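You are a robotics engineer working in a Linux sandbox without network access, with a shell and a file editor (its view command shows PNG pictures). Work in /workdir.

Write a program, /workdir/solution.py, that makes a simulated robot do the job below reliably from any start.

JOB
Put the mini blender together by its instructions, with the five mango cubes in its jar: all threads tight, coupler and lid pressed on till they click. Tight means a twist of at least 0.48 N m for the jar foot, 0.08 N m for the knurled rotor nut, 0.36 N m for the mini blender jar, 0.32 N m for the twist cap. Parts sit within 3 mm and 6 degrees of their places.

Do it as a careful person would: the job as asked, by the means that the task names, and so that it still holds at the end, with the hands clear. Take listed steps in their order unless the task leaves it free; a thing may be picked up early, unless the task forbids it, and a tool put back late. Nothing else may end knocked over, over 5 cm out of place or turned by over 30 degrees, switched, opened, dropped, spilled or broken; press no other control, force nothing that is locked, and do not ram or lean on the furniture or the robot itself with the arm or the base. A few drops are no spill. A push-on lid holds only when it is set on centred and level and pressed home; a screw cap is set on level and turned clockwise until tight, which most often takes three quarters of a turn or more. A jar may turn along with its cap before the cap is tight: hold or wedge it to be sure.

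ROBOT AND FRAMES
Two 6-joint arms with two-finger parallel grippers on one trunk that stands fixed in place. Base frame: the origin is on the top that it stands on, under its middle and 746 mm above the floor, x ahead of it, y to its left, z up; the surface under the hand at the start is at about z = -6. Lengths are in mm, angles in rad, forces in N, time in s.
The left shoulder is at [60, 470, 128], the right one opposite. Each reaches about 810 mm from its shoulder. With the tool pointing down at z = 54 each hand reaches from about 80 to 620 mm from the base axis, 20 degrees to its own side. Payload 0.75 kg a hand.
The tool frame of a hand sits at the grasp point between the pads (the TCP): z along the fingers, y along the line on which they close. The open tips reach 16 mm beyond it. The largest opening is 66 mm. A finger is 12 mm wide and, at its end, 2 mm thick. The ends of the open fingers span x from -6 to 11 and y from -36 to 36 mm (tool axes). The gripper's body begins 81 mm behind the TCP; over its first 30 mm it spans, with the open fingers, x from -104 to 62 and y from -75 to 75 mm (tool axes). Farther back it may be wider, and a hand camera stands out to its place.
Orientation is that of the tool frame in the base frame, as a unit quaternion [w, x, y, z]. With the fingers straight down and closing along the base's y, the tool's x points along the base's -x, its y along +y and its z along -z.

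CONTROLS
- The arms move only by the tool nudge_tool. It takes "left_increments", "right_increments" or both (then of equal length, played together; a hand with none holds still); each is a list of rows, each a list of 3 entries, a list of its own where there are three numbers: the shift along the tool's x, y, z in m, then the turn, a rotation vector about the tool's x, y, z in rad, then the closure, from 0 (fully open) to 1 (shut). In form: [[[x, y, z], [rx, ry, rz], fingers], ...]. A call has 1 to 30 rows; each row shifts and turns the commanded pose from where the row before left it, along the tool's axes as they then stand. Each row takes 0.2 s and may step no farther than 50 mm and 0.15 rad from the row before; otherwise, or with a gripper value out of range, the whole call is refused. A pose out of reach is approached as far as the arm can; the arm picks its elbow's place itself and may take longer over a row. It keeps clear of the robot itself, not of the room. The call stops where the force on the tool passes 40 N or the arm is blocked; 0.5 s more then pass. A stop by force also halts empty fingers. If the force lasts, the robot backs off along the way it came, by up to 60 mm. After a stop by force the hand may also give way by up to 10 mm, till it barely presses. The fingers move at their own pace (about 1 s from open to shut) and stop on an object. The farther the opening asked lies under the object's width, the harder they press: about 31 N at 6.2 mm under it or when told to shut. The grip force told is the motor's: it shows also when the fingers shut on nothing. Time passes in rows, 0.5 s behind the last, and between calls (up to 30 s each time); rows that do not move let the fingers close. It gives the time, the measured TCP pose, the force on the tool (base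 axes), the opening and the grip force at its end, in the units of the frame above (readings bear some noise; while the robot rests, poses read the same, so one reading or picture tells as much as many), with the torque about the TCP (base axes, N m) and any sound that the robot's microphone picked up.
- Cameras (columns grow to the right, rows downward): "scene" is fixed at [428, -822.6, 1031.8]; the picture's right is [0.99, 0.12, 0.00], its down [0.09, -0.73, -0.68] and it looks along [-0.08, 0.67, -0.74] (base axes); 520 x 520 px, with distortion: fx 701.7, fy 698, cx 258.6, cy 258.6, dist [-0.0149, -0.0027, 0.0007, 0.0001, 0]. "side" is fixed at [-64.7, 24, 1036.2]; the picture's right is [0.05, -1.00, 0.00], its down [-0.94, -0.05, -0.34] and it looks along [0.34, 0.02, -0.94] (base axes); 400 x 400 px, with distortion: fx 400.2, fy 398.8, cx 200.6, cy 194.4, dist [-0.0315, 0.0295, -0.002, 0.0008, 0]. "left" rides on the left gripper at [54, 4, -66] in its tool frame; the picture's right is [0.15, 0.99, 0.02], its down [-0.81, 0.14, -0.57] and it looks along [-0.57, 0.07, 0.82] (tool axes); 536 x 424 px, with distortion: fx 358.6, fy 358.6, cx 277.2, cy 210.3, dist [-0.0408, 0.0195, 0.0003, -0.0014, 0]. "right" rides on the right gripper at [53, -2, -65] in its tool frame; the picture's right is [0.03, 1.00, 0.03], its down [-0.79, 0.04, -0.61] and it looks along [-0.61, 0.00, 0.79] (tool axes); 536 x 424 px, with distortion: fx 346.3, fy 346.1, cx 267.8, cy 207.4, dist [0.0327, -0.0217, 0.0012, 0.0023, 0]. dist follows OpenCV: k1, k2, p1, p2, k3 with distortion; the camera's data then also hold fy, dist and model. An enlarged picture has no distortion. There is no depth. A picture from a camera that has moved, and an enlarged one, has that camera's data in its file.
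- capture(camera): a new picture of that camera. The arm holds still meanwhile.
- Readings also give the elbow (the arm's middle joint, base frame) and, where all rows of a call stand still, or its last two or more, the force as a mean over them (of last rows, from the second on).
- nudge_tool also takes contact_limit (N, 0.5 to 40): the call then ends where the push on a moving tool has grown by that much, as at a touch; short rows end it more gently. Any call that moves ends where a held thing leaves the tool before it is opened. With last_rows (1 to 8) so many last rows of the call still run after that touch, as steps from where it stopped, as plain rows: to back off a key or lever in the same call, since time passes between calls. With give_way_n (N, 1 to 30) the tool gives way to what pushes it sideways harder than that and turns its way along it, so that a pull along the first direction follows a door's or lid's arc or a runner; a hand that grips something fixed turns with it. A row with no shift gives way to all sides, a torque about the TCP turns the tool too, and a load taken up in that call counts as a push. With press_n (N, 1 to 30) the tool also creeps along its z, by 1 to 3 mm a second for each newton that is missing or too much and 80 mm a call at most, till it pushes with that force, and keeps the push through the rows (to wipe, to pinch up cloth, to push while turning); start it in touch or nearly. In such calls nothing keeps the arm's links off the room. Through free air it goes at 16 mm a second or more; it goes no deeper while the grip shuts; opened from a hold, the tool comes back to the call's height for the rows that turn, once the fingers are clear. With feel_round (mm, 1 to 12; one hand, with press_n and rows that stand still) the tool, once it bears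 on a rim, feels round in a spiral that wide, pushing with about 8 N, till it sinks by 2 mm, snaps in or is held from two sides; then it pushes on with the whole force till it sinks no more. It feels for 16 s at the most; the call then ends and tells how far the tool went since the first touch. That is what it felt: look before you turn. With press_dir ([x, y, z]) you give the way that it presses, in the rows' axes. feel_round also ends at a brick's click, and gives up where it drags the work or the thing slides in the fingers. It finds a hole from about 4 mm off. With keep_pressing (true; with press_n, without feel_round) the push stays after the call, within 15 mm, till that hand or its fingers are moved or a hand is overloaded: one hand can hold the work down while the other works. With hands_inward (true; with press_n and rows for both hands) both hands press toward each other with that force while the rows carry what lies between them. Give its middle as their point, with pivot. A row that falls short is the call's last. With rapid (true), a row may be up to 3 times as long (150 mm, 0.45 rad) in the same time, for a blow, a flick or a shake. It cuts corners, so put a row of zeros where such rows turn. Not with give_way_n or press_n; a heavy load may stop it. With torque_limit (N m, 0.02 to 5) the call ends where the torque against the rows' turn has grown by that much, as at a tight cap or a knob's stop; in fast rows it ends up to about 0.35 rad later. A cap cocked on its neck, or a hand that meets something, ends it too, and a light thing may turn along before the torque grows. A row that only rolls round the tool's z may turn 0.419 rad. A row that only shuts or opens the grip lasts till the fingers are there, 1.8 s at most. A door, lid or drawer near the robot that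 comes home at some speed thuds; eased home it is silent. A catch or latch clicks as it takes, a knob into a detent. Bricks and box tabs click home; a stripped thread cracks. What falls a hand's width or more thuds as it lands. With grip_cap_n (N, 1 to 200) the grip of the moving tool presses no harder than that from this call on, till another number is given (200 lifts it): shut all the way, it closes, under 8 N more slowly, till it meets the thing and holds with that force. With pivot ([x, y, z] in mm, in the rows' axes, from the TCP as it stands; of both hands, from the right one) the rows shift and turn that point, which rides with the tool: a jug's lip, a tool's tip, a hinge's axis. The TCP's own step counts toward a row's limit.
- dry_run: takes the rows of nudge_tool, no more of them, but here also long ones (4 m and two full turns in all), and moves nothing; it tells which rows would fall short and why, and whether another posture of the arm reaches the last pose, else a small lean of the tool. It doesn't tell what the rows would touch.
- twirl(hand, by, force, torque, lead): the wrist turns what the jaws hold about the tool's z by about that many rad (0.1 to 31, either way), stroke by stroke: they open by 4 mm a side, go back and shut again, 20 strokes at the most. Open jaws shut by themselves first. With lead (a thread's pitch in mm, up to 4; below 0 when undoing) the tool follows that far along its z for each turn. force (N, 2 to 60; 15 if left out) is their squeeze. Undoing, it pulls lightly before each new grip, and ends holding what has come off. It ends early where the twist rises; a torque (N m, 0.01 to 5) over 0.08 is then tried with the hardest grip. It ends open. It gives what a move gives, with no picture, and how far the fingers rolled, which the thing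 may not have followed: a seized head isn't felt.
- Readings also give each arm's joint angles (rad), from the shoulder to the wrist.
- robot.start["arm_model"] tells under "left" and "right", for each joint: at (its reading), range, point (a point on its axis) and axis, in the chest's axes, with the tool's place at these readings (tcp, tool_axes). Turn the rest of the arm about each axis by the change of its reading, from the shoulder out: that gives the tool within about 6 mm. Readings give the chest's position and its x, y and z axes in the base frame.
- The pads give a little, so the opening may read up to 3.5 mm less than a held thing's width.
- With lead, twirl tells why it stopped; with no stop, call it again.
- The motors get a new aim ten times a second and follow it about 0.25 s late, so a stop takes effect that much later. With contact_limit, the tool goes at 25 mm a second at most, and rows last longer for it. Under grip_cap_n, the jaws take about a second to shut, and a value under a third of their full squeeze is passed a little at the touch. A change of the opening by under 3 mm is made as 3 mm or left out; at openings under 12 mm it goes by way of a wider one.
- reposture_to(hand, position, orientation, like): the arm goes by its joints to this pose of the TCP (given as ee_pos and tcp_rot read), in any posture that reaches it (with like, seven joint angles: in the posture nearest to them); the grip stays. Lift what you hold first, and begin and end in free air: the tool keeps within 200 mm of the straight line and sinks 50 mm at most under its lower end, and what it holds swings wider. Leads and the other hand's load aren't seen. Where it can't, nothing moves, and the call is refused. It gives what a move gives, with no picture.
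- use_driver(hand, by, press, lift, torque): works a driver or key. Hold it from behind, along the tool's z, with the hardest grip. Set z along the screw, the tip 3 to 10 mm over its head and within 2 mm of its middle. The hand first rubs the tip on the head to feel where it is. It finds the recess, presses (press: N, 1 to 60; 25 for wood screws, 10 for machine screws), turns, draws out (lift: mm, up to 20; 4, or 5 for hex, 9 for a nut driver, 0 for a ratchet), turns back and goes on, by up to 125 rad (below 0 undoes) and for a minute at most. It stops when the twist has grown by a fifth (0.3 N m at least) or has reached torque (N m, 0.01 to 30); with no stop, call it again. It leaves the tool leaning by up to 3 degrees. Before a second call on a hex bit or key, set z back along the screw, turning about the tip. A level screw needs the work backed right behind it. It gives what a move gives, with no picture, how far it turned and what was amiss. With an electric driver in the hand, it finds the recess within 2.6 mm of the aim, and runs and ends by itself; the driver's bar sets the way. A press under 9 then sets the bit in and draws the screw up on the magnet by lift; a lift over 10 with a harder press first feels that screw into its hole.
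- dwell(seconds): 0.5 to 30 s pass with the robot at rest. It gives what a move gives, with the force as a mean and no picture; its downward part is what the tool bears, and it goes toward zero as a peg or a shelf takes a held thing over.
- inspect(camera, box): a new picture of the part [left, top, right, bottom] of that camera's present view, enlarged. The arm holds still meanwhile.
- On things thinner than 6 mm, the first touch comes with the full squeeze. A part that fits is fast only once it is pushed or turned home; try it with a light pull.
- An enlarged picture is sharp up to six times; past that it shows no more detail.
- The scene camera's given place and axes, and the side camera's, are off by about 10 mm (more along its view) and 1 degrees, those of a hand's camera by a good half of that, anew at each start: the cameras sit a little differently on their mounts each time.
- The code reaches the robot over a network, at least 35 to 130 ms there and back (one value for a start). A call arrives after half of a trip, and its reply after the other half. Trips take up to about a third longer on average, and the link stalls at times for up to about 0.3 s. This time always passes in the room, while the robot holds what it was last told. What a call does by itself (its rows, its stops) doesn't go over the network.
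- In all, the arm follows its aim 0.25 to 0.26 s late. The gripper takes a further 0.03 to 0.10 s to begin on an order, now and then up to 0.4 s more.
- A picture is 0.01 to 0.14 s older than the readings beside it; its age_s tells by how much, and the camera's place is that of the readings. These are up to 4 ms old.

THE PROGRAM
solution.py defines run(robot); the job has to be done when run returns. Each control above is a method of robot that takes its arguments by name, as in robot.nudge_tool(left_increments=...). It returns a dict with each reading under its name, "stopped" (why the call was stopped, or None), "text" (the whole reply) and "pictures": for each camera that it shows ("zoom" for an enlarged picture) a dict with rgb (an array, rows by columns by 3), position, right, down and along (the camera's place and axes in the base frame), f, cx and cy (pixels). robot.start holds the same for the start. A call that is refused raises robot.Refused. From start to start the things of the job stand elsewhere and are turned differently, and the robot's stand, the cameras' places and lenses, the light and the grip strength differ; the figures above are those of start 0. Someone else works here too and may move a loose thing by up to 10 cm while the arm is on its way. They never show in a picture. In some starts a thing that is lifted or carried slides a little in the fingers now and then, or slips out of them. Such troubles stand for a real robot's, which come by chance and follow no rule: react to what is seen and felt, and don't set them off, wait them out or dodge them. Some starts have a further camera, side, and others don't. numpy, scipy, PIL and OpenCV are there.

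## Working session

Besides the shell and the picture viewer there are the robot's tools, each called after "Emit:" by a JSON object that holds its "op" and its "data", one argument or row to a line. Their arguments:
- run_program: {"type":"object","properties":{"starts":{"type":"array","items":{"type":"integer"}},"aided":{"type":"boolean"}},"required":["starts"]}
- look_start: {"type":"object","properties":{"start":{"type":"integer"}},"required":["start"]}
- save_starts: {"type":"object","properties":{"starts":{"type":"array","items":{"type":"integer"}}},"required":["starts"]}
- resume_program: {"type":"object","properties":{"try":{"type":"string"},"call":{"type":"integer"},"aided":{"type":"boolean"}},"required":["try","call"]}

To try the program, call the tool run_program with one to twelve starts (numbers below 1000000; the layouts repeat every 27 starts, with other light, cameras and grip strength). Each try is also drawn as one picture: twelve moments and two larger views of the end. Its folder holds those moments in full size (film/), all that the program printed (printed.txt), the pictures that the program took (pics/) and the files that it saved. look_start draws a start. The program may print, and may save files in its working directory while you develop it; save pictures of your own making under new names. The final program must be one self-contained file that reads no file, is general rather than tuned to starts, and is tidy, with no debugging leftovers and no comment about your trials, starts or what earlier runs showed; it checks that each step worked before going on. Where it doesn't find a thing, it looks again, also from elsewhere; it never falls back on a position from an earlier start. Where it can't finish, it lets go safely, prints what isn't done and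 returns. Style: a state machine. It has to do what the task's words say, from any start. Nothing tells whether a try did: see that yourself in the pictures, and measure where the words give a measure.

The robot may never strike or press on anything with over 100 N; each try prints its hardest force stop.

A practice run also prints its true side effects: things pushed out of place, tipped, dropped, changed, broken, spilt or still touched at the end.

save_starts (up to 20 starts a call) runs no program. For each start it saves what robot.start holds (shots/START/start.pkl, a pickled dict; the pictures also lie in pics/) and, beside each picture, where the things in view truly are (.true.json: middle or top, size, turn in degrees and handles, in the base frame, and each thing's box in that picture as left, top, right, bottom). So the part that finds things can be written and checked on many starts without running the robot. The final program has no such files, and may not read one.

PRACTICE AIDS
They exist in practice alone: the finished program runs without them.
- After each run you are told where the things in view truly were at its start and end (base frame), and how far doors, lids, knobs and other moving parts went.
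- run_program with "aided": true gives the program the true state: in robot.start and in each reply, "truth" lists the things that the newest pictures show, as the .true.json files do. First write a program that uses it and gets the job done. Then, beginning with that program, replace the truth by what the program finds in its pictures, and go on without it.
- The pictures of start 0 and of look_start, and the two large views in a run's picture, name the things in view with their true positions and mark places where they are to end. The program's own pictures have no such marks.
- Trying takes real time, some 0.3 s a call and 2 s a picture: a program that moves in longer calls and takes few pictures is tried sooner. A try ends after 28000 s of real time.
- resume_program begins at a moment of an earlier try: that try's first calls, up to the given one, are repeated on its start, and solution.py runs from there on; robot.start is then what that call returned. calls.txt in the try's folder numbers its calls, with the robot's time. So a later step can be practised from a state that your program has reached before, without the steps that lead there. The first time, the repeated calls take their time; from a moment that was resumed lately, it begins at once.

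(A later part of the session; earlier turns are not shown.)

```bash
cd /workdir && cat src/p00_head.py src/p10_vision.py
```

```text
"""Assemble the mini blender with two arms, guided by the hand cameras."""
import cv2
import numpy as np
from scipy.optimize import least_squares
from scipy.spatial import ConvexHull
from scipy.spatial.transform import Rotation

HANDS = ("left", "right")
X_AXIS, Y_AXIS, UP = np.eye(3)


# ---------------------------------------------------------------- geometry (mm, rad)

def rot(vector):
    return Rotation.from_rotvec(np.asarray(vector, float)).as_matrix()


def rotvec(matrix):
    return Rotation.from_matrix(matrix).as_rotvec()


def unit(vector):
    return vector / (np.linalg.norm(vector, axis=-1, keepdims=True) + 1e-12)


def wrap(angle, period=2 * np.pi):
    return (angle + period / 2) % period - period / 2


def bearing(vector):
    return np.arctan2(vector[1], vector[0])


def heading(angle):
    return np.array([np.cos(angle), np.sin(angle), 0.0])


def pose(rotation=None, position=(0, 0, 0)):
    frame = np.eye(4)
    frame[:3, 3] = position
    if rotation is not None:
        frame[:3, :3] = rotation
    return frame


def inverse(frame):
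    return pose(frame[:3, :3].T, -frame[:3, :3].T @ frame[:3, 3])


def apply(frame, points):
    return np.asarray(points, float) @ frame[:3, :3].T + frame[:3, 3]


def shift(x=0.0, y=0.0, z=0.0):
    return pose(None, (x, y, z))


def spin(angle):
    return pose(rot(angle * UP))


def motion(twist):
    """The small motion with this shift and rotation vector."""
    return pose(rot(twist[3:]), twist[:3])


def twist_of(frame):
    return np.r_[frame[:3, 3], rotvec(frame[:3, :3])]


def swing(start, end):
    """The shortest rotation that takes one direction to another."""
    normal = np.cross(start, end)
    return rot(unit(normal) * np.arctan2(np.linalg.norm(normal), start @ end))


def tilt_of(frame):
    return np.arccos(np.clip(frame[2, 2], -1, 1))


def upright(frame):
    return pose(swing(frame[:3, 2], UP) @ frame[:3, :3], frame[:3, 3])


# ---------------------------------------------------------------- fitting shapes to pictures

# What an edge looks like: the colour channel that grows across it, from inside to outside.
LIGHTER, REDDER, WARMER = np.eye(3)
ANY = np.zeros(3)
OPPONENT = np.array([[1 / 3, 1, 0.5], [1 / 3, -1, 0.5], [1 / 3, 0, -1]], np.float32)


class View:
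    """A picture with its camera; frame is where the camera is believed to be."""

    def __init__(self, picture):
        self.rgb = picture["rgb"]
        axes = np.array([picture["right"], picture["down"], picture["along"]]).T
        self.frame = pose(rot(rotvec(axes)), picture["position"])
        self.focal = np.array([picture["f"], picture.get("fy", picture["f"])])
        self.centre = np.array([picture["cx"], picture["cy"]])
        self.dist = np.asarray(picture.get("dist", np.zeros(5)), float)
        self.size = np.array(self.rgb.shape[1::-1])
        self.blockers, self.camera, self.joints, self.tool = [], None, None, None
        self.colours = self.rgb.astype(np.float32) + 20
        self._blurred = {}

    @property
    def eye(self):
        return self.frame[:3, 3]

    def pixels(self, points):
        local = (points - self.eye) @ self.frame[:3, :3]
        depth = np.maximum(local[..., 2], 1.0)
        x, y = local[..., 0] / depth, local[..., 1] / depth
        k1, k2, p1, p2, k3 = self.dist
        r2 = np.minimum(x * x + y * y, 2.0)
        gain = 1 + r2 * (k1 + r2 * (k2 + r2 * k3))
        flat = [x * gain + 2 * p1 * x * y + p2 * (r2 + 2 * x * x),
                y * gain + 2 * p2 * x * y + p1 * (r2 + 2 * y * y)]
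        return np.stack(flat, -1) * self.focal + self.centre

    def on_level(self, pixel, height):
        """Where the ray through a pixel meets a level plane."""
        flat = (np.asarray(pixel, float) - self.centre) / self.focal
        flat = cv2.undistortPoints(flat.reshape(1, 1, 2), np.eye(3), self.dist).ravel()
        ray = self.frame[:3, :3] @ np.r_[flat, 1]
        return self.eye + ray * (height - self.eye[2]) / ray[2]

    def density(self, point):
        """Pixels per millimetre at a point."""
        return self.focal[0] / max((point - self.eye) @ self.frame[:3, 2], 30.0)

    def holds(self, pixels, margin=2):
        return np.all((pixels > margin) & (pixels < self.size - 1 - margin), axis=-1)

    def sees(self, points):
        clear = self.holds(self.pixels(points))
        for body, frame in self.blockers:
            back = inverse(frame)
            clear &= ~body.hides(apply(back, points), apply(back, self.eye))
        return clear

    def sample(self, pixels, blur):
        """The colour channels at an array of pixels (rows by columns by 2)."""
        step = round(2 * np.log2(max(blur, 0.7)))
        if step not in self._blurred:
            self._blurred[step] = cv2.GaussianBlur(self.colours, (0, 0), 2 ** (step / 2))
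        return cv2.remap(self._blurred[step], np.clip(pixels, -9, 9999).astype(np.float32), None,
                         cv2.INTER_LINEAR, borderMode=cv2.BORDER_REPLICATE)


class Block:
    """A convex body that hides what lies behind it."""

    def __init__(self, corners, margin=0.0):
        self.faces = ConvexHull(corners).equations - [0, 0, 0, margin]

    def hides(self, points, eye):
        outside = points @ self.faces[:, :3].T + self.faces[:, 3]
        rate = (eye - points) @ self.faces[:, :3].T + 1e-9
        enter = np.where(rate < 0, -outside / rate, 0).max(1)
        leave = np.where(rate > 0, -outside / rate, 1).min(1)
        return np.maximum(enter, 0) < leave


class Shape:
    """The edges of a part that is round about its z axis, with the origin at its bottom.

    profile: (r, z) corners of its section, which hide edges behind them
    rings:   (r, z, look) circles
    flanks:  (r, z, r, z, look) stretches of wall whose outline shows
    lines:   (start, end, look) straight edges; outside is to their right, seen from above
    """

    def __init__(self, profile=(), rings=(), flanks=(), lines=(), blocks=(), scale=1.0):
        self.profile, self.rings, self.flanks = profile, rings, flanks
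        self.lines, self.blocks, self.scale = lines, blocks, scale

    def sized(self, scale):
        return Shape(self.profile, self.rings, self.flanks, self.lines, self.blocks, scale)

    def hides(self, points, eye):
        points, eye = points / self.scale, eye / self.scale
        hidden = np.zeros(len(points), bool)
        for block in self.blocks:
            hidden |= block.hides(points, eye)
        ray = unit(eye - points)
        for (r0, z0), (r1, z1) in zip(self.profile, self.profile[1:]):
            z1 += 1e-3 * (z1 == z0)
            slope = (r1 - r0) / (z1 - z0)
            radius, growth = r0 + slope * (points[:, 2] - z0), slope * ray[:, 2]
            a = (ray[:, :2] ** 2).sum(1) - growth ** 2 + 1e-12
            b = (points[:, :2] * ray[:, :2]).sum(1) - radius * growth
            square = b * b - a * ((points[:, :2] ** 2).sum(1) - radius ** 2)
            for sign in (-1, 1):
                way = (-b + sign * np.sqrt(np.abs(square))) / a
                z = points[:, 2] + way * ray[:, 2]
                hidden |= (square > 0) & (way > 0.8) & ((z - z0) * (z - z1) <= 0)
        return hidden

    def edges(self, eye):
        """Points on the edges seen from the eye: positions, tangents, looks and edge numbers."""
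        pieces = []
        for r, z, look in self.rings:
            angle = np.linspace(0, 2 * np.pi, int(np.clip(20 * np.sqrt(r), 24, 130)), endpoint=False)
            cos, sin = np.cos(angle), np.sin(angle)
            pieces.append((np.c_[r * cos, r * sin, z + 0 * cos], np.c_[-sin, cos, 0 * cos], look))
        lines, near = list(self.lines), eye / self.scale
        for r0, z0, r1, z1, look in self.flanks:
            ratio = (r0 + (r1 - r0) * (near[2] - z0) / (z1 - z0)) / np.hypot(*near[:2])
            for side in (-1, 1) if abs(ratio) < 0.8 else ():
                out = heading(bearing(near) + side * np.arccos(ratio))
                lines.append((*[r0 * out + z0 * UP, r1 * out + z1 * UP][::side], look))
        for start, end, look in lines:
            run = np.subtract(end, start, dtype=float)
            count = int(np.clip(np.linalg.norm(run), 3, 24))
            along = (np.arange(count)[:, None] + 1) / (count + 1)
            pieces.append((start + along * run, np.tile(unit(run), (count, 1)), look))
        number = np.repeat(np.arange(len(pieces)), [len(piece[0]) for piece in pieces])
        points = np.vstack([piece[0] for piece in pieces]) * self.scale
        tangents = np.vstack([piece[1] for piece in pieces])
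        looks = np.array([piece[2] for piece in pieces])[number]
        shown = ~self.hides(points, eye)
        return points[shown], tangents[shown], looks[shown], number[shown]


class Trace:
    """The visible edges of a shape at a pose, as they fall in a view."""

    def __init__(self, view, shape, frame):
        edges = shape.edges(apply(inverse(frame), view.eye))
        shown = view.sees(apply(frame, edges[0]))
        self.local, tangents, self.looks, self.number = (column[shown] for column in edges)
        self.view, self.frame, self.share = view, frame, shown.mean()
        self.points = apply(frame, self.local)
        self.pixels = view.pixels(self.points)
        ahead = unit(view.pixels(apply(frame, self.local + 0.1 * tangents)) - self.pixels)
        self.normals = np.c_[-ahead[:, 1], ahead[:, 0]]

    def rates(self):
        """How far each edge point moves outward in the picture per unit of the shape's twist."""
        steps = [axis + 0 * self.local for axis in np.eye(3)] + [np.cross(axis, self.local) for axis in np.eye(3)]
        moved = self.view.pixels(apply(self.frame, self.local + 1e-3 * np.array(steps)))
        return 1e3 * ((moved - self.pixels) * self.normals).sum(2).T

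    def contrast(self, change):
        """The strength of colour changes (edge points by any by 3) as each edge expects them."""
        signed = np.einsum("nkc,nc->nk", change, self.looks)
        return np.where(self.looks.any(1)[:, None], signed, np.linalg.norm(change, axis=2))

    def nearest_edges(self, reach, faint):
        """For each point the offset of the likeliest edge within reach (px), and its weight."""
        step = max(0.5, reach / 10)
        offsets = np.arange(-round(reach / step) - 2, round(reach / step) + 3) * step
        colours = self.view.sample(self.pixels[:, None] + offsets[:, None] * self.normals[:, None], step)
        change = np.gradient(colours, axis=1) / colours.mean(1, keepdims=True) @ OPPONENT * max(1, 1 / step)
        mixed = 2 * change
        for way in (-1, 1):
            joined = np.roll(self.number, way) == self.number
            mixed += np.where(joined[:, None, None], np.roll(change, way, 0), change)
        strength = self.contrast(mixed / 4)
        before, here, after = strength[:, :-2], strength[:, 1:-1], strength[:, 2:]
        merit = np.sqrt(np.maximum(here, 0)) * (here >= before) * (here >= after)
        merit *= np.exp(-(offsets[1:-1] / reach) ** 2)
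        best = np.arange(len(merit)), merit.argmax(1)
        bend = np.maximum(2 * here[best] - before[best] - after[best], 1e-9)
        fine = np.clip((after[best] - before[best]) / (2 * bend), -0.5, 0.5)
        weight = (merit[best] > 0) * here[best] ** 2 / (here[best] ** 2 + faint ** 2)
        return offsets[1:-1][best[1]] + fine * step, weight

    def agreement(self, shifts, blur, faint):
        """How well the edges match the picture (up to 1) with the shape moved by each shift."""
        pixels = self.view.pixels(self.points[:, None] + shifts)
        across = self.normals[:, None] * max(blur, 1.0)
        along = across[..., ::-1] * [1, -1]
        ratios = (self.view.sample(pixels + way, blur) / self.view.sample(pixels - way, blur) for way in (across, along))
        out, side = (self.contrast(np.log(ratio) @ OPPONENT) / 2 for ratio in ratios)
        match = (out * np.abs(out) - side ** 2 * ~self.looks.any(1)[:, None]) / (out ** 2 + side ** 2 + faint ** 2)
        return (match * self.view.holds(pixels)).mean(0)


class Fit:
    """A pose found in a view, with its information matrix and the share of edges that bear it out."""

    def __init__(self, frame, information, support=0.0, share=0.0, height=0.0):
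        self.frame, self.information, self.support = frame, information, support
        self.share, self.height = share, height     # of the edges in view: their share and mean height


def fit(view, shape, guess, spread, reach=3.0, faint=0.01, anchor=None):
    """Pull a shape onto the edges within reach (mm); spread is how far its twist may stray from the anchor."""
    frame, anchor = guess, guess if anchor is None else anchor
    prior = np.diag(1 / np.square(spread)) if np.ndim(spread) == 1 else np.linalg.inv(spread)
    for remaining in (1, 0.8, 0.6, 0.4, 0.25, 0.15, 0, 0):
        trace = Trace(view, shape, frame)
        if len(trace.points) < 12:
            return Fit(guess, np.zeros((6, 6)))
        density = view.density(trace.points.mean(0))
        span = max(remaining * reach * density, 0.5 * density, 2.0)
        offset, weight = trace.nearest_edges(span, faint)
        rates, strayed, step = trace.rates(), twist_of(inverse(anchor) @ frame), np.zeros(6)
        for width in (1.0, 0.6, 0.4, 0.3):
            agree = weight / (1 + ((offset - rates @ step) / (width * span)) ** 2) ** 2
            weighted = rates.T * agree / (0.5 * span) ** 2
            step = np.linalg.solve(weighted @ rates + prior, weighted @ offset - prior @ strayed)
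        frame = frame @ motion(step)
    support = np.mean(weight * (np.abs(offset - rates @ step) < 0.4 * span))
    return Fit(frame, weighted @ rates, support, trace.share, trace.local[:, 2].mean())


def grid(radius, step):
    """Points of a square grid within a circle."""
    line = np.arange(-(radius // step), radius // step + 1) * step
    points = np.stack(np.meshgrid(line, line), -1).reshape(-1, 2)
    return points[np.hypot(*points.T) <= radius]


def search(view, shape, guesses, shifts, step, faint=0.01, count=3):
    """The best few separate poses among the guesses moved by the shifts, with their scores."""
    found = []
    for guess in guesses:
        trace = Trace(view, shape, guess)
        if len(trace.points) < 12:
            continue
        blur = 0.6 * step * view.density(trace.points.mean(0))
        score = np.concatenate([trace.agreement(chunk, blur, faint)
                                for chunk in np.array_split(shifts, len(shifts) // 2000 + 1)])
        for _ in range(count):
            best = score.argmax()
            found.append((score[best], shift(*shifts[best]) @ guess))
            score[np.linalg.norm(shifts - shifts[best], axis=1) < 2.5 * step] = -1
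    return sorted(found, key=lambda item: -item[0])[:count]
```

```bash
cd /workdir && cat src/p20_shapes.py src/p30_arm.py src/p40_survey.py
```

```text
# ---------------------------------------------------------------- the parts at their mean size

def strip(start, end, half_width, heights, turn=0.0, sides=(0, 1, 2, 3), look=ANY):
    """The sides of a rectangle that runs outward along x, turned about z."""
    corners = apply(spin(turn), [(start, -half_width, heights[0]), (end, -half_width, heights[1]),
                                 (end, half_width, heights[1]), (start, half_width, heights[0])])
    return [(corners[i], corners[(i + 1) % 4], look) for i in sides]


SHAPES = {
    "base": Shape(
        profile=[(0, 84.6), (35.9, 84.6), (37.9, 96.2), (43.8, 96.2), (45.1, 84.6), (52, 83), (58, 72),
                 (61.7, 55), (67.3, 18), (67.3, 8)],
        rings=[(43.8, 96.2, ANY), (37.9, 96.2, ANY), (45.1, 84.6, LIGHTER), (35.9, 84.6, -LIGHTER),
               (3.65, 92.1, REDDER), (67.3, 8, ANY)]),
    "coupler": Shape(
        profile=[(0, 11.9), (12.5, 11.9), (12.5, 0)],
        rings=[(12.5, 11.9, ANY), (12.5, 0, ANY)],
        lines=[line for k in range(6) for line in strip(5.35, 11.95, 1.37, (15.25, 15.25), k * np.pi / 3)]),
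    "foot": Shape(
        profile=[(0, 50), (2.9, 49), (2.9, 25), (7.4, 25), (7.4, 22.2), (37, 22.2), (37, 33), (38.7, 37.5),
                 (40.9, 37.5), (40.5, 17), (35.6, 11), (35.6, 0)],
        rings=[(40.9, 37.5, ANY), (38.7, 37.5, ANY), (28.9, 22.2, -LIGHTER), (7.4, 25, ANY), (40.5, 17, ANY),
               (35.6, 0, LIGHTER)],
        flanks=[(2.9, 27, 2.9, 48, ANY)]),
    "rotor": Shape(
        profile=[(3.3, 15.4), (8.7, 15.4), (8.7, 0)],
        rings=[(8.7, 15.4, ANY), (3.3, 15.4, LIGHTER)],
        lines=[line for turn in (0, np.pi) for line in strip(8.7, 24.3, 3.55, (8.6, 13.8), turn, (0, 1, 2))
               + strip(8.7, 25.8, 3.55, (2.2, 2.2), turn + np.pi / 2, (0, 1, 2))]),
    "nut": Shape(
        profile=[(0, 15.9), (5.35, 15.9), (9.2, 13.3), (9.4, 0)],
        rings=[(9.2, 13.3, ANY), (5.35, 15.9, ANY), (9.4, 0, ANY)],
        flanks=[(9.4, 0, 9.2, 13.3, ANY)]),
    "ring": Shape(
        profile=[(30.1, 0), (30.1, 4), (36.2, 4), (36.2, 0)],
        rings=[(36.2, 4, ANY), (36.2, 0, -WARMER), (30.1, 4, ANY), (30.1, 0, WARMER)]),
    "jar": Shape(
        rings=[(44.26, 130, ANY), (41.3, 130, ANY), (36.1, 0, ANY)],
        flanks=[(42.5, 40, 44.26, 128, ANY)]),
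    "lid": Shape(
        profile=[(21.9, 5), (21.9, 30.8), (26.5, 30.8), (26.8, 14.4), (47.13, 14.4), (47.13, 9.9), (40, 9.9), (40, 0)],
        rings=[(47.13, 14.4, ANY), (47.13, 9.9, LIGHTER), (26.5, 30.8, ANY), (21.9, 30.8, ANY), (26.8, 14.4, ANY)]),
    "cap": Shape(
        profile=[(0, 13.8), (25, 13.8), (25, 10.4)],
        rings=[(25, 13.8, ANY), (25, 10.4, ANY)],
        lines=strip(-23.1, 23.1, 4, (27, 27)) + strip(-23.1, 23.1, 4.3, (13.8, 13.8))),
}


def finger_corners(opening, side):
    """One finger in the tool frame: four corners each at its tip, 40 mm back, and its root."""
    sections = [(16, -1.1, 8.65, -0.25, 1.3), (-24, -16.2, 16.75, 4.1, 18.7), (-60, -30, 24, 8, 34)]
    return np.array([(x, side * (y + opening / 2), z) for z, x0, x1, y0, y1 in sections
                     for x, y in ((x0, y0), (x1, y0), (x1, y1), (x0, y1))])


def fingers_outline(opening):
    """The fingers' outline as the hand's own camera sees it."""
    lines = []
    for side in (1, -1):
        chain = finger_corners(opening, side)[[6, 2, 1, 0, 4]][::side]
        lines += [(start, end, LIGHTER) for start, end in zip(chain, chain[1:])]
    return Shape(lines=lines)


def fingers_body(opening):
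    return Shape(blocks=[Block(finger_corners(opening, side), 1.0) for side in (1, -1)])
# ---------------------------------------------------------------- the arms

OPENING = 66.0
TIP = np.array([3.8, 0.0, 16.0])                                    # between the fingertips, tool frame
FLANGE = np.array([[0, 0, 1], [0, 1, 0], [-1, 0, 0]], float)        # tool axes on the last link
STIFFNESS = np.array([60, 130, 130, 50, 50, 15], float)             # N m per rad, from the shoulder out
STILL = [0.0, 0.0, 0.0]


def tool_axes(yaw, lean=0.0):
    """Fingers down and closing level, the camera looking toward yaw, the tips swung that way by lean."""
    return rot(yaw * UP) @ rot(-lean * Y_AXIS) @ np.diag([-1.0, 1.0, -1.0])


def tool_at(tip, axes):
    return pose(axes, tip - axes @ TIP)


class Trouble(Exception):
    """A step did not go as it should."""


class Link:
    """The robot and its newest readings."""

    def __init__(self, robot):
        self.robot = robot
        self.readings = {key: value for key, value in robot.start.items() if key != "pictures"}
        self.heard = ""

    def call(self, control, **arguments):
        try:
            reply = getattr(self.robot, control)(**arguments)
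        except self.robot.Refused as refusal:
            raise Trouble(f"{control} was refused: {refusal}") from None
        self.readings.update({key: value for key, value in reply.items() if key != "pictures"})
        self.heard += " ".join(str(value) for key, value in reply.items() if "sound" in key or "heard" in key)
        return reply


class Arm:
    """One arm. Its joint angles are those that the motors report; poses are where the tool truly is."""

    def __init__(self, link, name):
        self.link, self.name = link, name
        model = link.readings["arm_model"][name]
        shoulder, elbow, wrist = np.array(model["point"])[[1, 3, 5]]
        self.shoulder = shoulder + link.readings["chest position"]
        self.lengths = np.linalg.norm([elbow - shoulder, wrist - elbow, model["tcp"] - wrist], axis=1)
        self.errors = np.zeros(9)           # of the six joints' zeros and of the shoulder's place
        self.command = self.joints
        self.closure = 0.0

    def reading(self, what):
        return np.array(self.link.readings[f"{self.name}_{what}"], float)

    @property
    def read_pose(self):
        rotation = Rotation.from_quat(np.roll(self.reading("tcp_rot"), -1)).as_matrix()
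        return pose(rotation, self.reading("ee_pos"))

    @property
    def joints(self):
        return self.backward(self.read_pose)

    @property
    def frame(self):
        return self.true_pose(self.joints)

    @property
    def opening(self):
        return float(self.reading("opening"))

    def links(self, joints):
        """The frame behind each joint."""
        frames, frame = [], shift(*self.shoulder)
        turns = rot(np.array([UP, Y_AXIS, Y_AXIS, X_AXIS, Y_AXIS, X_AXIS]) * joints[:, None])
        for turn, length in zip(turns, (0, 0, self.lengths[0], self.lengths[1], 0, self.lengths[2])):
            frame = frame @ pose(turn, (length, 0, 0))
            frames.append(frame)
        return frames

    def forward(self, joints):
        return self.links(joints)[-1] @ pose(FLANGE)

    def backward(self, frame):
        """Joint angles for a pose, elbow up; out of reach, the elbow comes out straight."""
        upper, fore, hand = self.lengths
        wrist = frame[:3, 3] - hand * frame[:3, 2] - self.shoulder
        elbow = np.arccos(np.clip((wrist @ wrist - upper ** 2 - fore ** 2) / (2 * upper * fore), -1, 1))
        pitch = -np.arctan2(wrist[2], np.hypot(*wrist[:2]))
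        pitch -= np.arctan2(fore * np.sin(elbow), upper + fore * np.cos(elbow))
        rest = (rot(bearing(wrist) * UP) @ rot((pitch + elbow) * Y_AXIS)).T @ frame[:3, :3] @ FLANGE.T
        return np.array([bearing(wrist), pitch, elbow, np.arctan2(rest[1, 0], -rest[2, 0]),
                         np.arccos(np.clip(rest[0, 0], -1, 1)), np.arctan2(rest[0, 1], rest[0, 2])])

    def jacobian(self, joints, point):
        frames = self.links(joints)
        axes = np.array([frame[:3, k] for frame, k in zip(frames, (2, 1, 1, 0, 1, 0))])
        return np.vstack([np.cross(axes, point - np.array(frames)[:, :3, 3]).T, axes.T])

    def true_pose(self, joints, errors=None):
        errors = self.errors if errors is None else errors
        return shift(*errors[6:]) @ self.forward(joints + errors[:6])

    def joints_for(self, frame):
        return self.backward(shift(*-self.errors[6:]) @ frame) - self.errors[:6]

    def leeway(self, frame):
        """How far (rad) a pose keeps the joints from their ends and from awkward postures."""
        joints = self.joints_for(frame)
        low = [-2.2, -1.88, 0.3, -1.4, 0.3, -2.92]
        high = [2.2, -0.2, 2.65, 1.4, 2.12, 2.92]
        return min((joints - low).min(), (high - joints).min())

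    def send(self, path, rest=1, **options):
        """Command these joint angles one after the other; returns why it stopped, if it did."""
        rows, before = [], self.forward(self.command)
        for joints in path:
            whole = twist_of(inverse(before) @ self.forward(joints))
            count = int(max(np.linalg.norm(whole[:3]) / 45, np.linalg.norm(whole[3:]) / 0.14)) + 1
            for part in range(1, count + 1):
                after = self.forward(self.command + (joints - self.command) * part / count)
                step = twist_of(inverse(before) @ after)
                rows.append([(step[:3] / 1000).tolist(), step[3:].tolist(), self.closure])
                before = after
            self.command = joints
        rows += [[STILL, STILL, self.closure]] * rest
        for first in range(0, len(rows), 30):
            reply = self.link.call("nudge_tool", **{f"{self.name}_increments": rows[first:first + 30]}, **options)
            if reply["stopped"]:
                self.command = self.joints
                return reply["stopped"]
        return None

    def line(self, start, goal, step):
        """Joint angles along a straight way from some joint angles to a pose."""
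        end, begin = self.joints_for(goal), self.true_pose(start)
        count = int(max(np.linalg.norm(goal[:3, 3] - begin[:3, 3]) / step, np.abs(end - start).max() / 0.12)) + 1
        shares = np.arange(1, count + 1) / count
        return [self.joints_for(pose(self.true_pose(start + share * (end - start))[:3, :3],
                                     begin[:3, 3] + share * (goal[:3, 3] - begin[:3, 3]))) for share in shares]

    def move(self, *goals, step=30.0, **options):
        path = [self.command]
        for goal in goals:
            path += self.line(path[-1], goal, step)
        return self.send(path[1:], **options)

    def grip(self, opening, force=200):
        self.closure = float(np.clip(1 - opening / OPENING, 0, 1))
        self.send([], rest=3, grip_cap_n=force)


# ---------------------------------------------------------------- cameras and self-calibration

class Camera:
    """A fixed camera, or one that rides on an arm."""

    def __init__(self, link, name, picture, arm=None):
        self.link, self.name, self.arm = link, name, arm
        self.lens = View(picture)
        self.given = self.lens.frame if arm is None else inverse(arm.read_pose) @ self.lens.frame
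        self.mount = self.given             # in the tool frame, or the base frame for a fixed camera
        self.errors = np.zeros(6)

    def place(self, joints, errors=None, arm_errors=None):
        fix = motion(self.errors if errors is None else errors)
        return self.mount @ fix if self.arm is None else self.arm.true_pose(joints, arm_errors) @ fix @ self.mount

    def look(self, points=None):
        """A new view: the whole picture, or the part around some points, enlarged."""
        if points is None:
            picture = self.link.call("capture", camera=self.name)["pictures"][self.name]
        else:
            picture = self.link.call("inspect", camera=self.name, box=self.box(points))["pictures"]["zoom"]
        view = View(picture)
        view.camera = self
        view.joints = self.arm and self.arm.backward(view.frame @ inverse(self.given))
        view.frame = self.place(view.joints)
        if self.arm:
            view.tool = self.arm.true_pose(view.joints)
            view.blockers.append((fingers_body(self.arm.opening), view.tool))
        return view

    def box(self, points):
        self.lens.frame = self.place(self.arm and self.arm.joints)
        size = self.lens.size
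        pixels = np.clip(self.lens.pixels(points), 0, size)
        half = size / 2 * np.clip((np.ptp(pixels, axis=0) / size).max(), 1 / 6, 1)
        middle = np.clip((pixels.min(0) + pixels.max(0)) / 2, half, size - half)
        return [int(round(edge)) for edge in np.r_[middle - half, middle + half]]

    def find_mount(self):
        """Place a hand's camera by the outline of its open fingers; returns the covariance left, or None."""
        view = self.look()
        view.frame, view.blockers = self.given, []
        outline, spread = fingers_outline(self.arm.opening), np.array([5, 5, 8, 0.007, 0.007, 0.007])
        depths = [shift(*depth * view.frame[:3, 2]) for depth in np.arange(-27, 28, 3)]
        starts = search(view, outline, depths, grid(18, 1) @ view.frame[:3, :2].T, 1, 0.03, 6)
        best = max((fit(view, outline, start, spread, anchor=np.eye(4)) for _, start in starts),
                   key=lambda found: found.support)
        if best.support < 0.88:
            return None
        self.mount = inverse(best.frame) @ self.given
        return np.linalg.inv(best.information / 4 + np.diag(spread ** -2.0)) + np.diag([0.3, 0.1, 0.3, 0, 0, 0]) ** 2


class Survey:
    """Least squares over all sightings of upright parts, for the errors of the arms and cameras,
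    the size of the parts and the places where they stand."""

    def __init__(self, cameras):
        self.cameras, self.sightings, self.slots = cameras, [], {}
        self.values, self.expected, self.prior = np.zeros(0), np.zeros(0), np.zeros((0, 0))
        self.unknown("scale", [1.0], np.diag([0.025]) ** 2)
        for camera in cameras.values():
            if camera.arm:
                self.unknown(camera.arm, np.zeros(9), np.diag([0.014, 0.008, 0.01, 0.05, 0.05, 0.05, 3, 3, 2]) ** 2)
            else:
                self.unknown(camera, np.zeros(6), np.diag([10, 10, 18, 0.015, 0.015, 0.015]) ** 2)

    def unknown(self, key, value, covariance):
        self.slots[key] = len(self.values) + np.arange(len(value))
        self.values, self.expected = np.r_[self.values, value], np.r_[self.expected, value]
        self.prior = np.pad(self.prior, (0, len(value)))
        self.prior[-len(value):, -len(value):] = np.linalg.inv(covariance)

    def __getitem__(self, key):
        return self.values[self.slots[key]]

    @property
    def scale(self):
        return self["scale"][0]

    @staticmethod
    def misfit(sighting, values):
        """How far a sighted part is from standing upright at its landmark."""
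        seen = sighting["seen"]
        camera = sighting["camera"].place(sighting["joints"], values[4:10], values[10:])
        frame = camera @ pose(seen[:3, :3], seen[:3, 3] * values[0])
        return twist_of(inverse(frame) @ pose(upright(frame)[:3, :3], values[1:4]))[:5]

    def linearise(self, sighting):
        values = self.values[sighting["slots"]]
        here = self.misfit(sighting, values)
        sighting["rates"] = np.array([self.misfit(sighting, values + 1e-5 * axis) - here
                                      for axis in np.eye(len(values))]).T / 1e-5

    def add(self, landmark, view, found):
        """Take in a fit of a part that has not moved since the landmark was named; False if it does not agree."""
        if landmark not in self.slots:
            self.unknown(landmark, found.frame[:3, 3], np.eye(3) * 100 ** 2)
        camera, seen = view.camera, inverse(view.frame) @ found.frame
        keys = ["scale", landmark, camera] + [camera.arm] * bool(camera.arm)
        lever = np.eye(5)
        lever[0, 4], lever[1, 3] = -found.height, found.height
        noise = 4 * np.linalg.inv(found.information + np.diag([1e-4, 1e-4, 1e-4, 1, 1, 1e3]))[:5, :5]
        noise += lever @ np.diag([0.3, 0.3, 0.4, 0.004, 0.004]) ** 2 @ lever.T
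        ray = seen[:3, 3] @ seen[:3, :3]
        noise[:3, :3] += np.outer(ray, ray) * 0.003 ** 2
        sighting = dict(camera=camera, joints=view.joints, seen=pose(seen[:3, :3], seen[:3, 3] / self.scale),
                        slots=np.concatenate([self.slots[key] for key in keys]), weight=np.linalg.inv(noise))
        self.linearise(sighting)
        doubt = np.linalg.inv(self.normal_equations()[0])[np.ix_(sighting["slots"], sighting["slots"])]
        misfit = self.misfit(sighting, self.values[sighting["slots"]])
        if misfit @ np.linalg.solve(sighting["rates"] @ doubt @ sighting["rates"].T + noise, misfit) > 40:
            return False
        self.sightings.append(sighting)
        self.solve()
        return True

    def normal_equations(self):
        matrix, pull = self.prior.copy(), self.prior @ (self.expected - self.values)
        for sighting in self.sightings:
            slots, rates = sighting["slots"], sighting["rates"]
            misfit = self.misfit(sighting, self.values[slots])
            weight = sighting["weight"] / np.sqrt(1 + misfit @ sighting["weight"] @ misfit / 10)
            matrix[np.ix_(slots, slots)] += rates.T @ weight @ rates
            pull[slots] -= rates.T @ weight @ misfit
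        return matrix, pull

    def solve(self):
        for _ in range(4):
            self.values = self.values + np.linalg.solve(*self.normal_equations())
        for key in self.slots:
            if isinstance(key, (Arm, Camera)):
                key.errors = self[key]
```

```bash
cd /workdir && cat tools/dev.py tools/build.sh exp/common.py exp/e1.py tools/lib.py
```

```text
# ---------------------------------------------------------------- DEV HARNESS (not in the final program)
import pickle, sys, os, types, time
np.set_printoptions(precision=2,suppress=True,linewidth=220)
TRUE={'base':'mini blender base','coupler':'drive coupler','foot':'jar foot','rotor':'four-winged rotor','nut':'knurled rotor nut','ring':'sealing ring','jar':'mini blender jar','lid':'mini blender lid','cap':'twist cap','cube':'mango cube'}
class Spy:
    """wraps the robot: counts calls, logs them"""
    def __init__(s,robot,n=0):
        s.r=robot; s.start=robot.start; s.Refused=robot.Refused; s.n=n; s.truth={}; s.note(robot.start); s.f=open('log.pkl','wb')
    def note(s,r):
        for t in r.get('truth') or []: s.truth[t['name']]=t
    def __getattr__(s,name):
        def f(**k):
            r=getattr(s.r,name)(**k); s.n+=1; s.note(r)
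            pickle.dump((s.n,name,k,{a:b for a,b in r.items() if a!='pictures'}),s.f); s.f.flush()
            known=('time_s','left_','right_','chest','truth','pictures','text','stopped','left joints','right joints')
            ex={a:b for a,b in r.items() if not a.startswith(known)}
            if r['stopped'] or (ex and name not in('inspect','capture')): print(f'   [{s.n}] {name}:',r['stopped'] or '',ex or '')
            return r
        return f
SPY=None
def tframe(key):
    t=SPY.truth[TRUE[key]]
    c=np.array(t['centre'],float); c[2]-=t['size'][2]/2; y=np.radians(t['yaw']); c[2]=(c[2]+t['foot_top_z'][0])/2
    if key=='jar': c-=heading(y)*(t['size'][0]-t['size'][1])/2
    return pose(rot(y*UP),c)
def tr(*keys):
    return ' | '.join(f"{k} {[int(v) for v in t['centre']]} yaw {t['yaw']:.0f} tilt {t['tilt']}" for k in keys for t in [SPY.truth.get(TRUE[k])] if t)
class _P(pickle.Pickler):
    def persistent_id(s,o):
        if o is SPY: return 'robot'
        if isinstance(o,(type,types.FunctionType)) and globals().get(o.__name__) is o and o.__module__==_P.__module__: return o.__name__
class _U(pickle.Unpickler):
    def persistent_load(s,p): return SPY if p=='robot' else globals()[p]
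def checkpoint(state,tag=''):
    with open(f'ck{SPY.n}.pkl','wb') as f: _P(f).dump(state)
    print(f'== checkpoint {SPY.n} {tag}')
def begin(robot,run=None,call=0):
    global SPY
    SPY=Spy(robot,call)
    if run: return _U(open(f'/workdir/runs/{run}/ck{call}.pkl','rb')).load()
def draw(view,items,name):
    from PIL import Image
    im=((view.rgb/255.)**.75*255).astype(np.uint8)
    for (shape,frame),col in zip(items,[(0,255,0),(0,255,255),(255,0,255),(255,255,0)]*9):
        for x,y in np.round(Trace(view,shape,frame).pixels-.5).astype(int): im[y:y+2,x:x+2]=col
    os.makedirs('fits',exist_ok=True); Image.fromarray(im).save(f'fits/{SPY.n:04}_{name}.jpg',quality=90)
#!/bin/bash
# build.sh [main.py] : dev build with harness; no argument: final build
cd /workdir
if [ -n "$1" ]; then cat src/p[0-9]*.py tools/dev.py "$@" > solution.py; else cat src/p[0-9]*.py > solution.py; fi
python3 -m py_compile solution.py && rm -rf __pycache__
class X:
    """experiment state"""
    def __init__(s):
        s.link=Link(SPY); s.arms={h:Arm(s.link,h) for h in HANDS}
        s.cams={n:Camera(s.link,n,p,s.arms.get(n)) for n,p in SPY.start['pictures'].items()}
        s.survey=Survey(s.cams); s.at={}
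def shp(x,k): return SHAPES[k].sized(x.survey.scale)
def ball(c,r): return np.array(c)+r*np.vstack([np.eye(3),-np.eye(3)])
def parked(a): return tool_at(a.shoulder+[250,-np.sign(a.shoulder[1])*60,170],tool_axes(-np.sign(a.shoulder[1])*.3))
def see(x,cam,k,guess,rad=8,tilt=.01,yaw=.2,mark=None,faint=.006,block=()):
    sh=shp(x,k); c=x.cams[cam]; P=apply(guess,sh.edges(np.array([0,0,1e3]))[0])
    v=c.look(np.vstack([P+d for d in ball([0,0,0],rad+3)])); st=max(1,rad/12); v.blockers+=list(block)
    C=search(v,sh,[guess],grid(rad,st)@v.frame[:3,:2].T,st,.01,3)
    F=max((fit(v,sh,g,[rad,rad,rad,tilt,tilt,yaw],2*st,faint,anchor=guess) for _,g in C),key=lambda F:F.support)
    draw(v,[(sh,F.frame)],k); F.view=v
    if mark: F.ok=x.survey.add(mark,v,F)
    return F
def viewpose(x,h,P,roll,lean,dist):
    a=x.arms[h]; az=bearing(P-a.shoulder)
    R=rot(-lean*heading(az+np.pi/2))@tool_axes(az+roll)
    m=x.cams[h].mount; d=unit(m[:3,:3]@np.array([0,-.2,1]))
    return pose(R,P-R@(m[:3,3]+d*dist))
def calibrate(x):
    for h,a in x.arms.items():
        a.move(parked(a)); x.survey.unknown(x.cams[h],np.zeros(6),x.cams[h].find_mount())
    x.cams['scene'].look()
    for h,a in x.arms.items():
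        for k,z,views in ((('foot',30,[(-1.2,0,190),(1.2,0.1,190)]) if h=='left' else ('lid',20,[(-1.2,0,230),(1.2,.1,230)])),('base',90,[(2.5,.45,190),(1,.35,160),(0,.4,220),(-1.3,.55,170),(-2.5,.35,150)])):
            for roll,lean,dist in views:
                g=tframe(k); T=viewpose(x,h,g[:3,3]+[0,0,z],roll,lean,dist)
                while a.leeway(T)<0 and lean<1: lean+=.05; T=viewpose(x,h,g[:3,3]+[0,0,z],roll,lean,dist)
                a.move(T); F=see(x,h,k,g,24,.2,1e-4,mark=k)
                print(h,k,round(F.support,2),F.ok,F.frame[:3,3]-g[:3,3],x.survey[k]-g[:3,3],round(x.survey.scale,4),np.degrees(a.errors[:6]),a.errors[6:])
        a.move(shift(0,0,40)@a.frame@shift(0,0,-40),parked(a))
    for k in('base','foot','lid'):
        F=see(x,'scene',k,tframe(k),36,.1,1e-4,mark=k); print(k,F.ok,x.survey[k]-tframe(k)[:3,3]); x.at[k]=shift(*x.survey[k])
def run(robot):
    begin(robot); x=X(); calibrate(x); checkpoint(x,'calibrated')
    a=x.arms['left']; z=x.survey['base'][2]
    def show(tag):
        q=a.joints; J=a.jacobian(q,a.read_pose[:3,3]); F=a.reading('mean force'); M=a.reading('torque')
        print(tag,apply(a.frame,TIP)-P,'tilt',np.degrees(a.frame[:2,2]),'F',F,M,'d',1000*(a.command-q),'tau',J.T@np.r_[F/1000,M])
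    P=np.array([160,20,z]); T=tool_at(P,tool_axes(-1.3))
    a.move(shift(0,0,150)@T,shift(0,0,15)@T,rest=2); a.grip(0); show('hover')
    for dz in (10,6,3,0,-3,-6,-10,-15,-20,-30,-20,-10,0,5):
        a.move(shift(0,0,dz)@T,step=3,rest=3); show(dz)
    for n in (5,15):
        r=x.link.call('nudge_tool',left_increments=[[STILL,STILL,1]]*10,press_n=n); show(f'press{n}')
        a.send([],rest=3); show('after')
    print(r['text'][:1200])
import sys,glob,pickle,json,os
import numpy as np
np.set_printoptions(precision=2,suppress=True,linewidth=200)
for f in sorted(glob.glob('/workdir/src/p[0-9]*.py')): exec(compile(open(f).read(),f,'exec'))
sys.path.insert(0,'/workdir/tools')
from truth import truth
from PIL import Image
SC=[1.036,0.99,0.975,1.,0.986,1.026,0.964,1.008,0.997,0.997,0.966,0.966,1.031,0.975,1.031,1.031,1.011,0.986,0.966,0.984,1.017,0.994,1.017,1.01,1.023,1.017,0.982]
def load(f):
    p=json.load(open(f+'.json')); p['rgb']=np.array(Image.open(f+'.png').convert('RGB')); return p
def true_frame(t):
    c=np.array(t['centre'],float); c[2]-=t['size'][2]/2; y=np.radians(t['yaw'])
    c[2]=(c[2]+t['foot_top_z'][0])/2
    if t['name']=='mini blender jar': c-=heading(y)*(t['size'][0]-t['size'][1])/2
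    return pose(rot(y*UP),c)
def overlay(view,items,k=1,crop=None,text='',gamma=.75):
    im=cv2.resize(((view.rgb/255.)**gamma*255).astype(np.uint8),None,fx=k,fy=k,interpolation=cv2.INTER_CUBIC); P=[]
    for (shape,frame),col in zip(items,[(0,255,0),(0,255,255),(255,0,255),(255,255,0)]*9):
        t=Trace(view,shape,frame); p=(t.pixels+.5)*k-.5; P.append(p)
        for x,y in np.round(p).astype(int): im[y:y+1+(k>1),x:x+1+(k>1)]=col
    if crop and len(np.vstack(P)):
        P=np.vstack(P); c=(P.min(0)+P.max(0))/2; r=np.ptp(P,axis=0).max()*.6+4
        M=np.array([[crop/2/r,0,crop/2-c[0]*crop/2/r],[0,crop/2/r,crop/2-c[1]*crop/2/r]])
        im=cv2.warpAffine(im,M,(crop,crop),flags=cv2.INTER_AREA)
    cv2.putText(im,text,(2,12),0,.42,(255,255,0))
    return im
def sheet(ims,cols,out='/tmp/m.png'):
    h=max(i.shape[0] for i in ims); w=max(i.shape[1] for i in ims); cols=min(cols,len(ims))
    W=np.zeros((h*((len(ims)+cols-1)//cols),w*cols,3),np.uint8)
    for k,i in enumerate(ims): W[h*(k//cols):h*(k//cols)+i.shape[0],w*(k%cols):w*(k%cols)+i.shape[1]]=i
    Image.fromarray(W).save(out)
def read_pose(r,h):
    w,x,y,z=r[h+'_tcp_rot']; return pose(Rotation.from_quat([x,y,z,w]).as_matrix(),r[h+'_ee_pos'])
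def refine_geometry(make,g,obs,free,sig=2.,rounds=4,reach=1.5,faint=.01,verbose=True):
    """obs: dicts view,frame,spread,anchor,scale,(args). joint fit of the geometry."""
    g=np.array(g,float); g[free]+=np.random.rand(len(free))*.01; g0=g.copy()
    for it in range(rounds):
        H=np.eye(len(free))/sig**2; b=-H@(g-g0)[free]
        for o in obs:
            mk=lambda g:make(g,*o.get('args',())).sized(o['scale'])
            sh=mk(g); v=o['view']; F=fit(v,sh,o['frame'],o['spread'],reach,faint,anchor=o['anchor']); o['frame']=F.frame; o['support']=F.support
            t=Trace(v,sh,F.frame); den=v.density(t.points.mean(0)); span=max(2.5,den*reach*(1-it/rounds))
            off,w=t.nearest_edges(span,faint); w=w/(1+(off/span*2)**2)**2
            eye=apply(inverse(F.frame),v.eye)
            def allpts(g):
                s=mk(g); s.hides=lambda p,e:np.zeros(len(p),bool); return s.edges(eye)[0]
            A=allpts(g); idx=np.linalg.norm(t.local[:,None]-A,axis=2).argmin(1); G=[]
            for j in free:
                for e in (1e-4,-1e-4):
                    gg=g.copy(); gg[j]+=e; B=allpts(gg)
                    if len(B)==len(A): break
                G.append(((v.pixels(apply(F.frame,B[idx]))-t.pixels)*t.normals).sum(1)/e)
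            G=np.array(G).T; J=t.rates(); Pr=np.diag(1/np.square(o['spread'])); st=twist_of(inverse(o['anchor'])@F.frame)
            Hp=np.linalg.inv((J.T*w)@J+Pr); C=(G.T*w)@J
            H+=(G.T*w)@G-C@Hp@C.T; b+=(G.T*w)@off-C@Hp@((J.T*w)@off-Pr@st)
        g[free]+=np.linalg.solve(H,b)
        if verbose and it in(0,rounds-1): print(g,'support',np.mean([o['support'] for o in obs]).round(3))
    print('sd',np.sqrt(np.diag(np.linalg.inv(H))))
    return g
def hand_views(run):
    """views of a dev0 run with finger-calibrated mounts"""
    L=pickle.load(open(f'/workdir/runs/{run}/log.pkl','rb')); st=L[0][2]; fix={}; mount={}
    for h in HANDS:
        v=View(st['pictures'][h]); v.frame=inverse(read_pose(st,h))@v.frame; sh=fingers_outline(st[h+'_opening'])
        C=search(v,sh,[shift(*(v.frame[:3,2]*d)) for d in np.arange(-21,22,3)],grid(16,1)@v.frame[:3,:2].T,1,.03,6)
        F=max((fit(v,sh,c,[4,4,6,.007,.007,.007],anchor=np.eye(4)) for _,c in C),key=lambda F:F.support)
        mount[h]=inverse(F.frame)@v.frame; fix[h]=inverse(v.frame)@mount[h]
    last={}; out=[]
    for i,(n,a,r) in enumerate(L):
        last.update(r)
        if n in('capture','inspect'):
            h=a['camera']; v=View(list(r['pictures'].values())[0]); o=dict(view=v,h=h,i=i,kind=n)
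            if h in HANDS:
                v.frame=v.frame@fix[h]; T=v.frame@inverse(mount[h]); v.blockers=[(fingers_body(last[h+'_opening']),T)]
                o.update(T=T,mount=mount[h],q=np.array(last[h+'_joint angles'])[[0,1,3,4,5,6]],F=last[h+'_wrist_force'],cmd=r['cmd'][h])
            out.append(o)
    return st,out
```

View /workdir/start0/pics/000_scene.png

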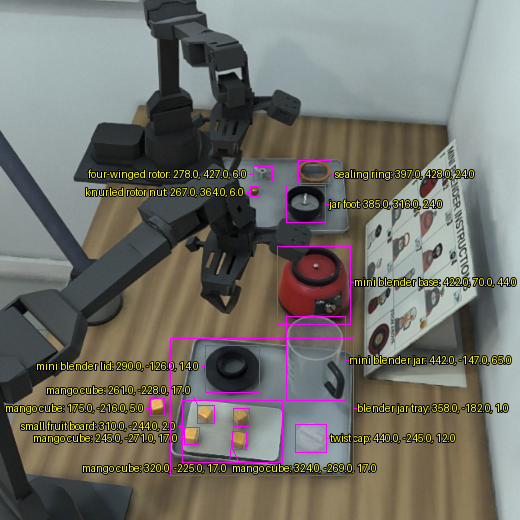

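```bash
cd /workdir && ls runs runs/008_start7 runs/003_start7/pics | head -80; cat shots/7/pics/000_scene.true.json | head -c 3500; cat tools/truth.py tools/mont.py
```

```text
runs:
003_start7
004_start0
005_start3
005_start6
005_start7
006_start7
007_start7
008_start7

runs/003_start7/pics:
000_left.json
000_left.png
000_right.json
000_right.png
000_scene.json
000_scene.png
000_side.json
000_side.png
001_zoom.json
001_zoom.png
002_zoom.json
002_zoom.png
003_zoom.json
003_zoom.png
004_zoom.json
004_zoom.png
005_zoom.json
005_zoom.png
006_zoom.json
006_zoom.png
007_zoom.json
007_zoom.png
008_zoom.json
008_zoom.png
009_zoom.json
009_zoom.png
010_zoom.json
010_zoom.png
011_zoom.json
011_zoom.png

runs/008_start7:
calls.txt
ck39.pkl
film
film.png
fits
log.pkl
pics
printed.txt
solution.py
{"time_s": 0.0, "things": [{"name": "mini blender base", "centre": [294.0, -11.0, 39.0], "size": [136.0, 136.0, 97.0], "yaw": 177.0, "tilt": 0, "foot_top_z": [-10.0, 87.0], "box": [201, 239, 278, 321]}, {"name": "four-winged rotor", "centre": [276.0, 337.0, 2.0], "size": [51.0, 52.0, 16.0], "yaw": 75.0, "tilt": 0, "foot_top_z": [-6.0, 10.0], "box": [68, 235, 91, 252]}, {"name": "sealing ring", "centre": [427.0, 283.0, 20.0], "size": [73.0, 73.0, 4.0], "yaw": 52.0, "tilt": 0, "foot_top_z": [18.0, 22.0], "box": [127, 196, 162, 217]}, {"name": "mango cube", "centre": [159.0, -295.0, 12.0], "size": [21.0, 20.0, 21.0], "yaw": 159.0, "tilt": 0, "foot_top_z": [2.0, 23.0], "box": [362, 389, 380, 411]}, {"name": "mango cube", "centre": [176.0, -244.0, 12.0], "size": [21.0, 20.0, 21.0], "yaw": -73.0, "tilt": 0, "foot_top_z": [2.0, 23.0], "box": [334, 372, 349, 389]}, {"name": "mango cube", "centre": [216.0, -302.0, 12.0], "size": [21.0, 20.0, 21.0], "yaw": 142.0, "tilt": 0, "foot_top_z": [2.0, 23.0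], "box": [377, 365, 396, 385]}, {"name": "mango cube", "centre": [225.0, -244.0, 12.0], "size": [21.0, 20.0, 21.0], "yaw": -2.0, "tilt": 0, "foot_top_z": [2.0, 23.0], "box": [344, 350, 361, 368]}, {"name": "mango cube", "centre": [54.0, -276.0, 1.0], "size": [21.0, 20.0, 21.0], "yaw": -156.0, "tilt": 0, "foot_top_z": [-10.0, 11.0], "box": [324, 447, 341, 468]}, {"name": "drive coupler", "centre": [250.0, 180.0, 2.0], "size": [25.0, 25.0, 15.0], "yaw": -131.0, "tilt": 0, "foot_top_z": [-6.0, 9.0], "box": [130, 268, 144, 282]}, {"name": "jar foot", "centre": [408.0, 184.0, 19.0], "size": [83.0, 83.0, 50.0], "yaw": -74.0, "tilt": 0, "foot_top_z": [-6.0, 45.0], "handles": [[419.0, 146.0, 28.0]], "box": [159, 206, 201, 243]}, {"name": "knurled rotor nut", "centre": [263.0, 254.0, 2.0], "size": [19.0, 19.0, 16.0], "yaw": -76.0, "tilt": 0, "foot_top_z": [-6.0, 10.0], "box": [103, 254, 114, 266]}, {"name": "mini blender jar", "centre": [354.0, -190.0, 60.0], "size": [127.0, 89.0, 131.0], "yaw": 122.0, "tilt": 0, "foot_top_z": [-6.0, 125.0], "handles": [[323.0, -142.0, 80.0]], "box": [313, 229, 395, 319]}, {"name": "mini blender lid", "centre": [209.0, -168.0, 10.0], "size": [95.0, 95.0, 31.0], "yaw": 120.0, "tilt": 0, "foot_top_z": [-6.0, 25.0], "handles": [[209.0, -168.0, 19.0]], "box": [273, 328, 334, 375]}, {"name": "twist cap", "centre": [342.0, -320.0, 8.0], "size": [50.0, 50.0, 27.0], "yaw": 164.0, "tilt": 0, "foot_top_z": [-6.0, 22.0], "handles": [[342.0, -320.0, 16.0]], "box": [403, 316, 435, 342]}, {"name": "blender jar tray", "centre": [263.0, -228.0, -3.0], "size": [236.0, 280.0, 14.0], "yaw": -95.0, "tilt": 0, "foot_top_z": [-10.0, 5.0], "box": [245, 274, 445, 439]}, {"name": "small fruit board", "centre": [211.0, -283.0, -2.0], "size": [102.0, 166.0, 8.0], "yaw": 85.0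, "tilt": 0, "foot_top_z": [-6.0, 2.0], "box": [320, 334, 421, 432]}]}import json,glob
def truth(s):
    T={}
    for f in glob.glob(f'/workdir/shots/{s}/pics/*.true.json'):
        for t in json.load(open(f))['things']:
            T[(t['name'],tuple(t['centre']))]=t
    return list(T.values())
#!/usr/bin/env python3
import sys
from PIL import Image, ImageDraw
# mont.py out cols scale files...
out,cols,sc=sys.argv[1],int(sys.argv[2]),float(sys.argv[3])
fs=sys.argv[4:]
ims=[Image.open(f).convert('RGB') for f in fs]
w=int(max(i.width for i in ims)*sc);h=int(max(i.height for i in ims)*sc)
W=Image.new('RGB',(w*min(cols,len(ims)),h*((len(ims)+cols-1)//cols)))
for k,(i,f) in enumerate(zip(ims,fs)):
    i=i.resize((int(i.width*sc),int(i.height*sc)),Image.LANCZOS)
    ImageDraw.Draw(i).text((2,2),'/'.join(p for p in f.split('/') if p not in('runs','pics'))[-34:-4],fill=(255,255,0))
    W.paste(i,(w*(k%cols),h*(k//cols)))
W.save(out)
```

```bash
cd /workdir && python3 tools/mont.py /tmp/a.png 4 0.62 runs/003_start7/pics/*zoom.png; ls runs/006_start7/pics runs/007_start7/pics runs/004_start0/pics| grep png | tr '\n' ' '; python3 tools/mont.py /tmp/b.png 4 0.62 runs/007_start7/pics/*zoom.png
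```

```text
000_left.png 000_right.png 000_scene.png 000_side.png 054_left.png 000_left.png 000_right.png 000_scene.png 000_side.png 005_left.png 006_zoom.png 009_left.png 010_zoom.png 014_left.png 015_zoom.png 019_left.png 020_zoom.png 023_left.png 024_zoom.png 028_left.png 029_zoom.png 032_left.png 033_zoom.png 037_left.png 038_zoom.png 042_left.png 043_zoom.png 046_left.png 047_zoom.png 053_right.png 054_zoom.png 057_right.png 058_zoom.png 062_right.png 063_zoom.png 067_right.png 068_zoom.png 072_right.png 073_zoom.png 078_scene.png 079_zoom.png 080_scene.png 081_zoom.png 083_scene.png 084_zoom.png 085_scene.png 086_zoom.png 088_side.png 089_zoom.png 090_scene.png 091_zoom.png 000_left.png 000_right.png 000_scene.png 000_side.png 003_zoom.png 004_zoom.png 005_zoom.png 006_zoom.png 011_zoom.png 014_zoom.png 015_zoom.png 020_zoom.png 022_zoom.png 023_zoom.png 
```

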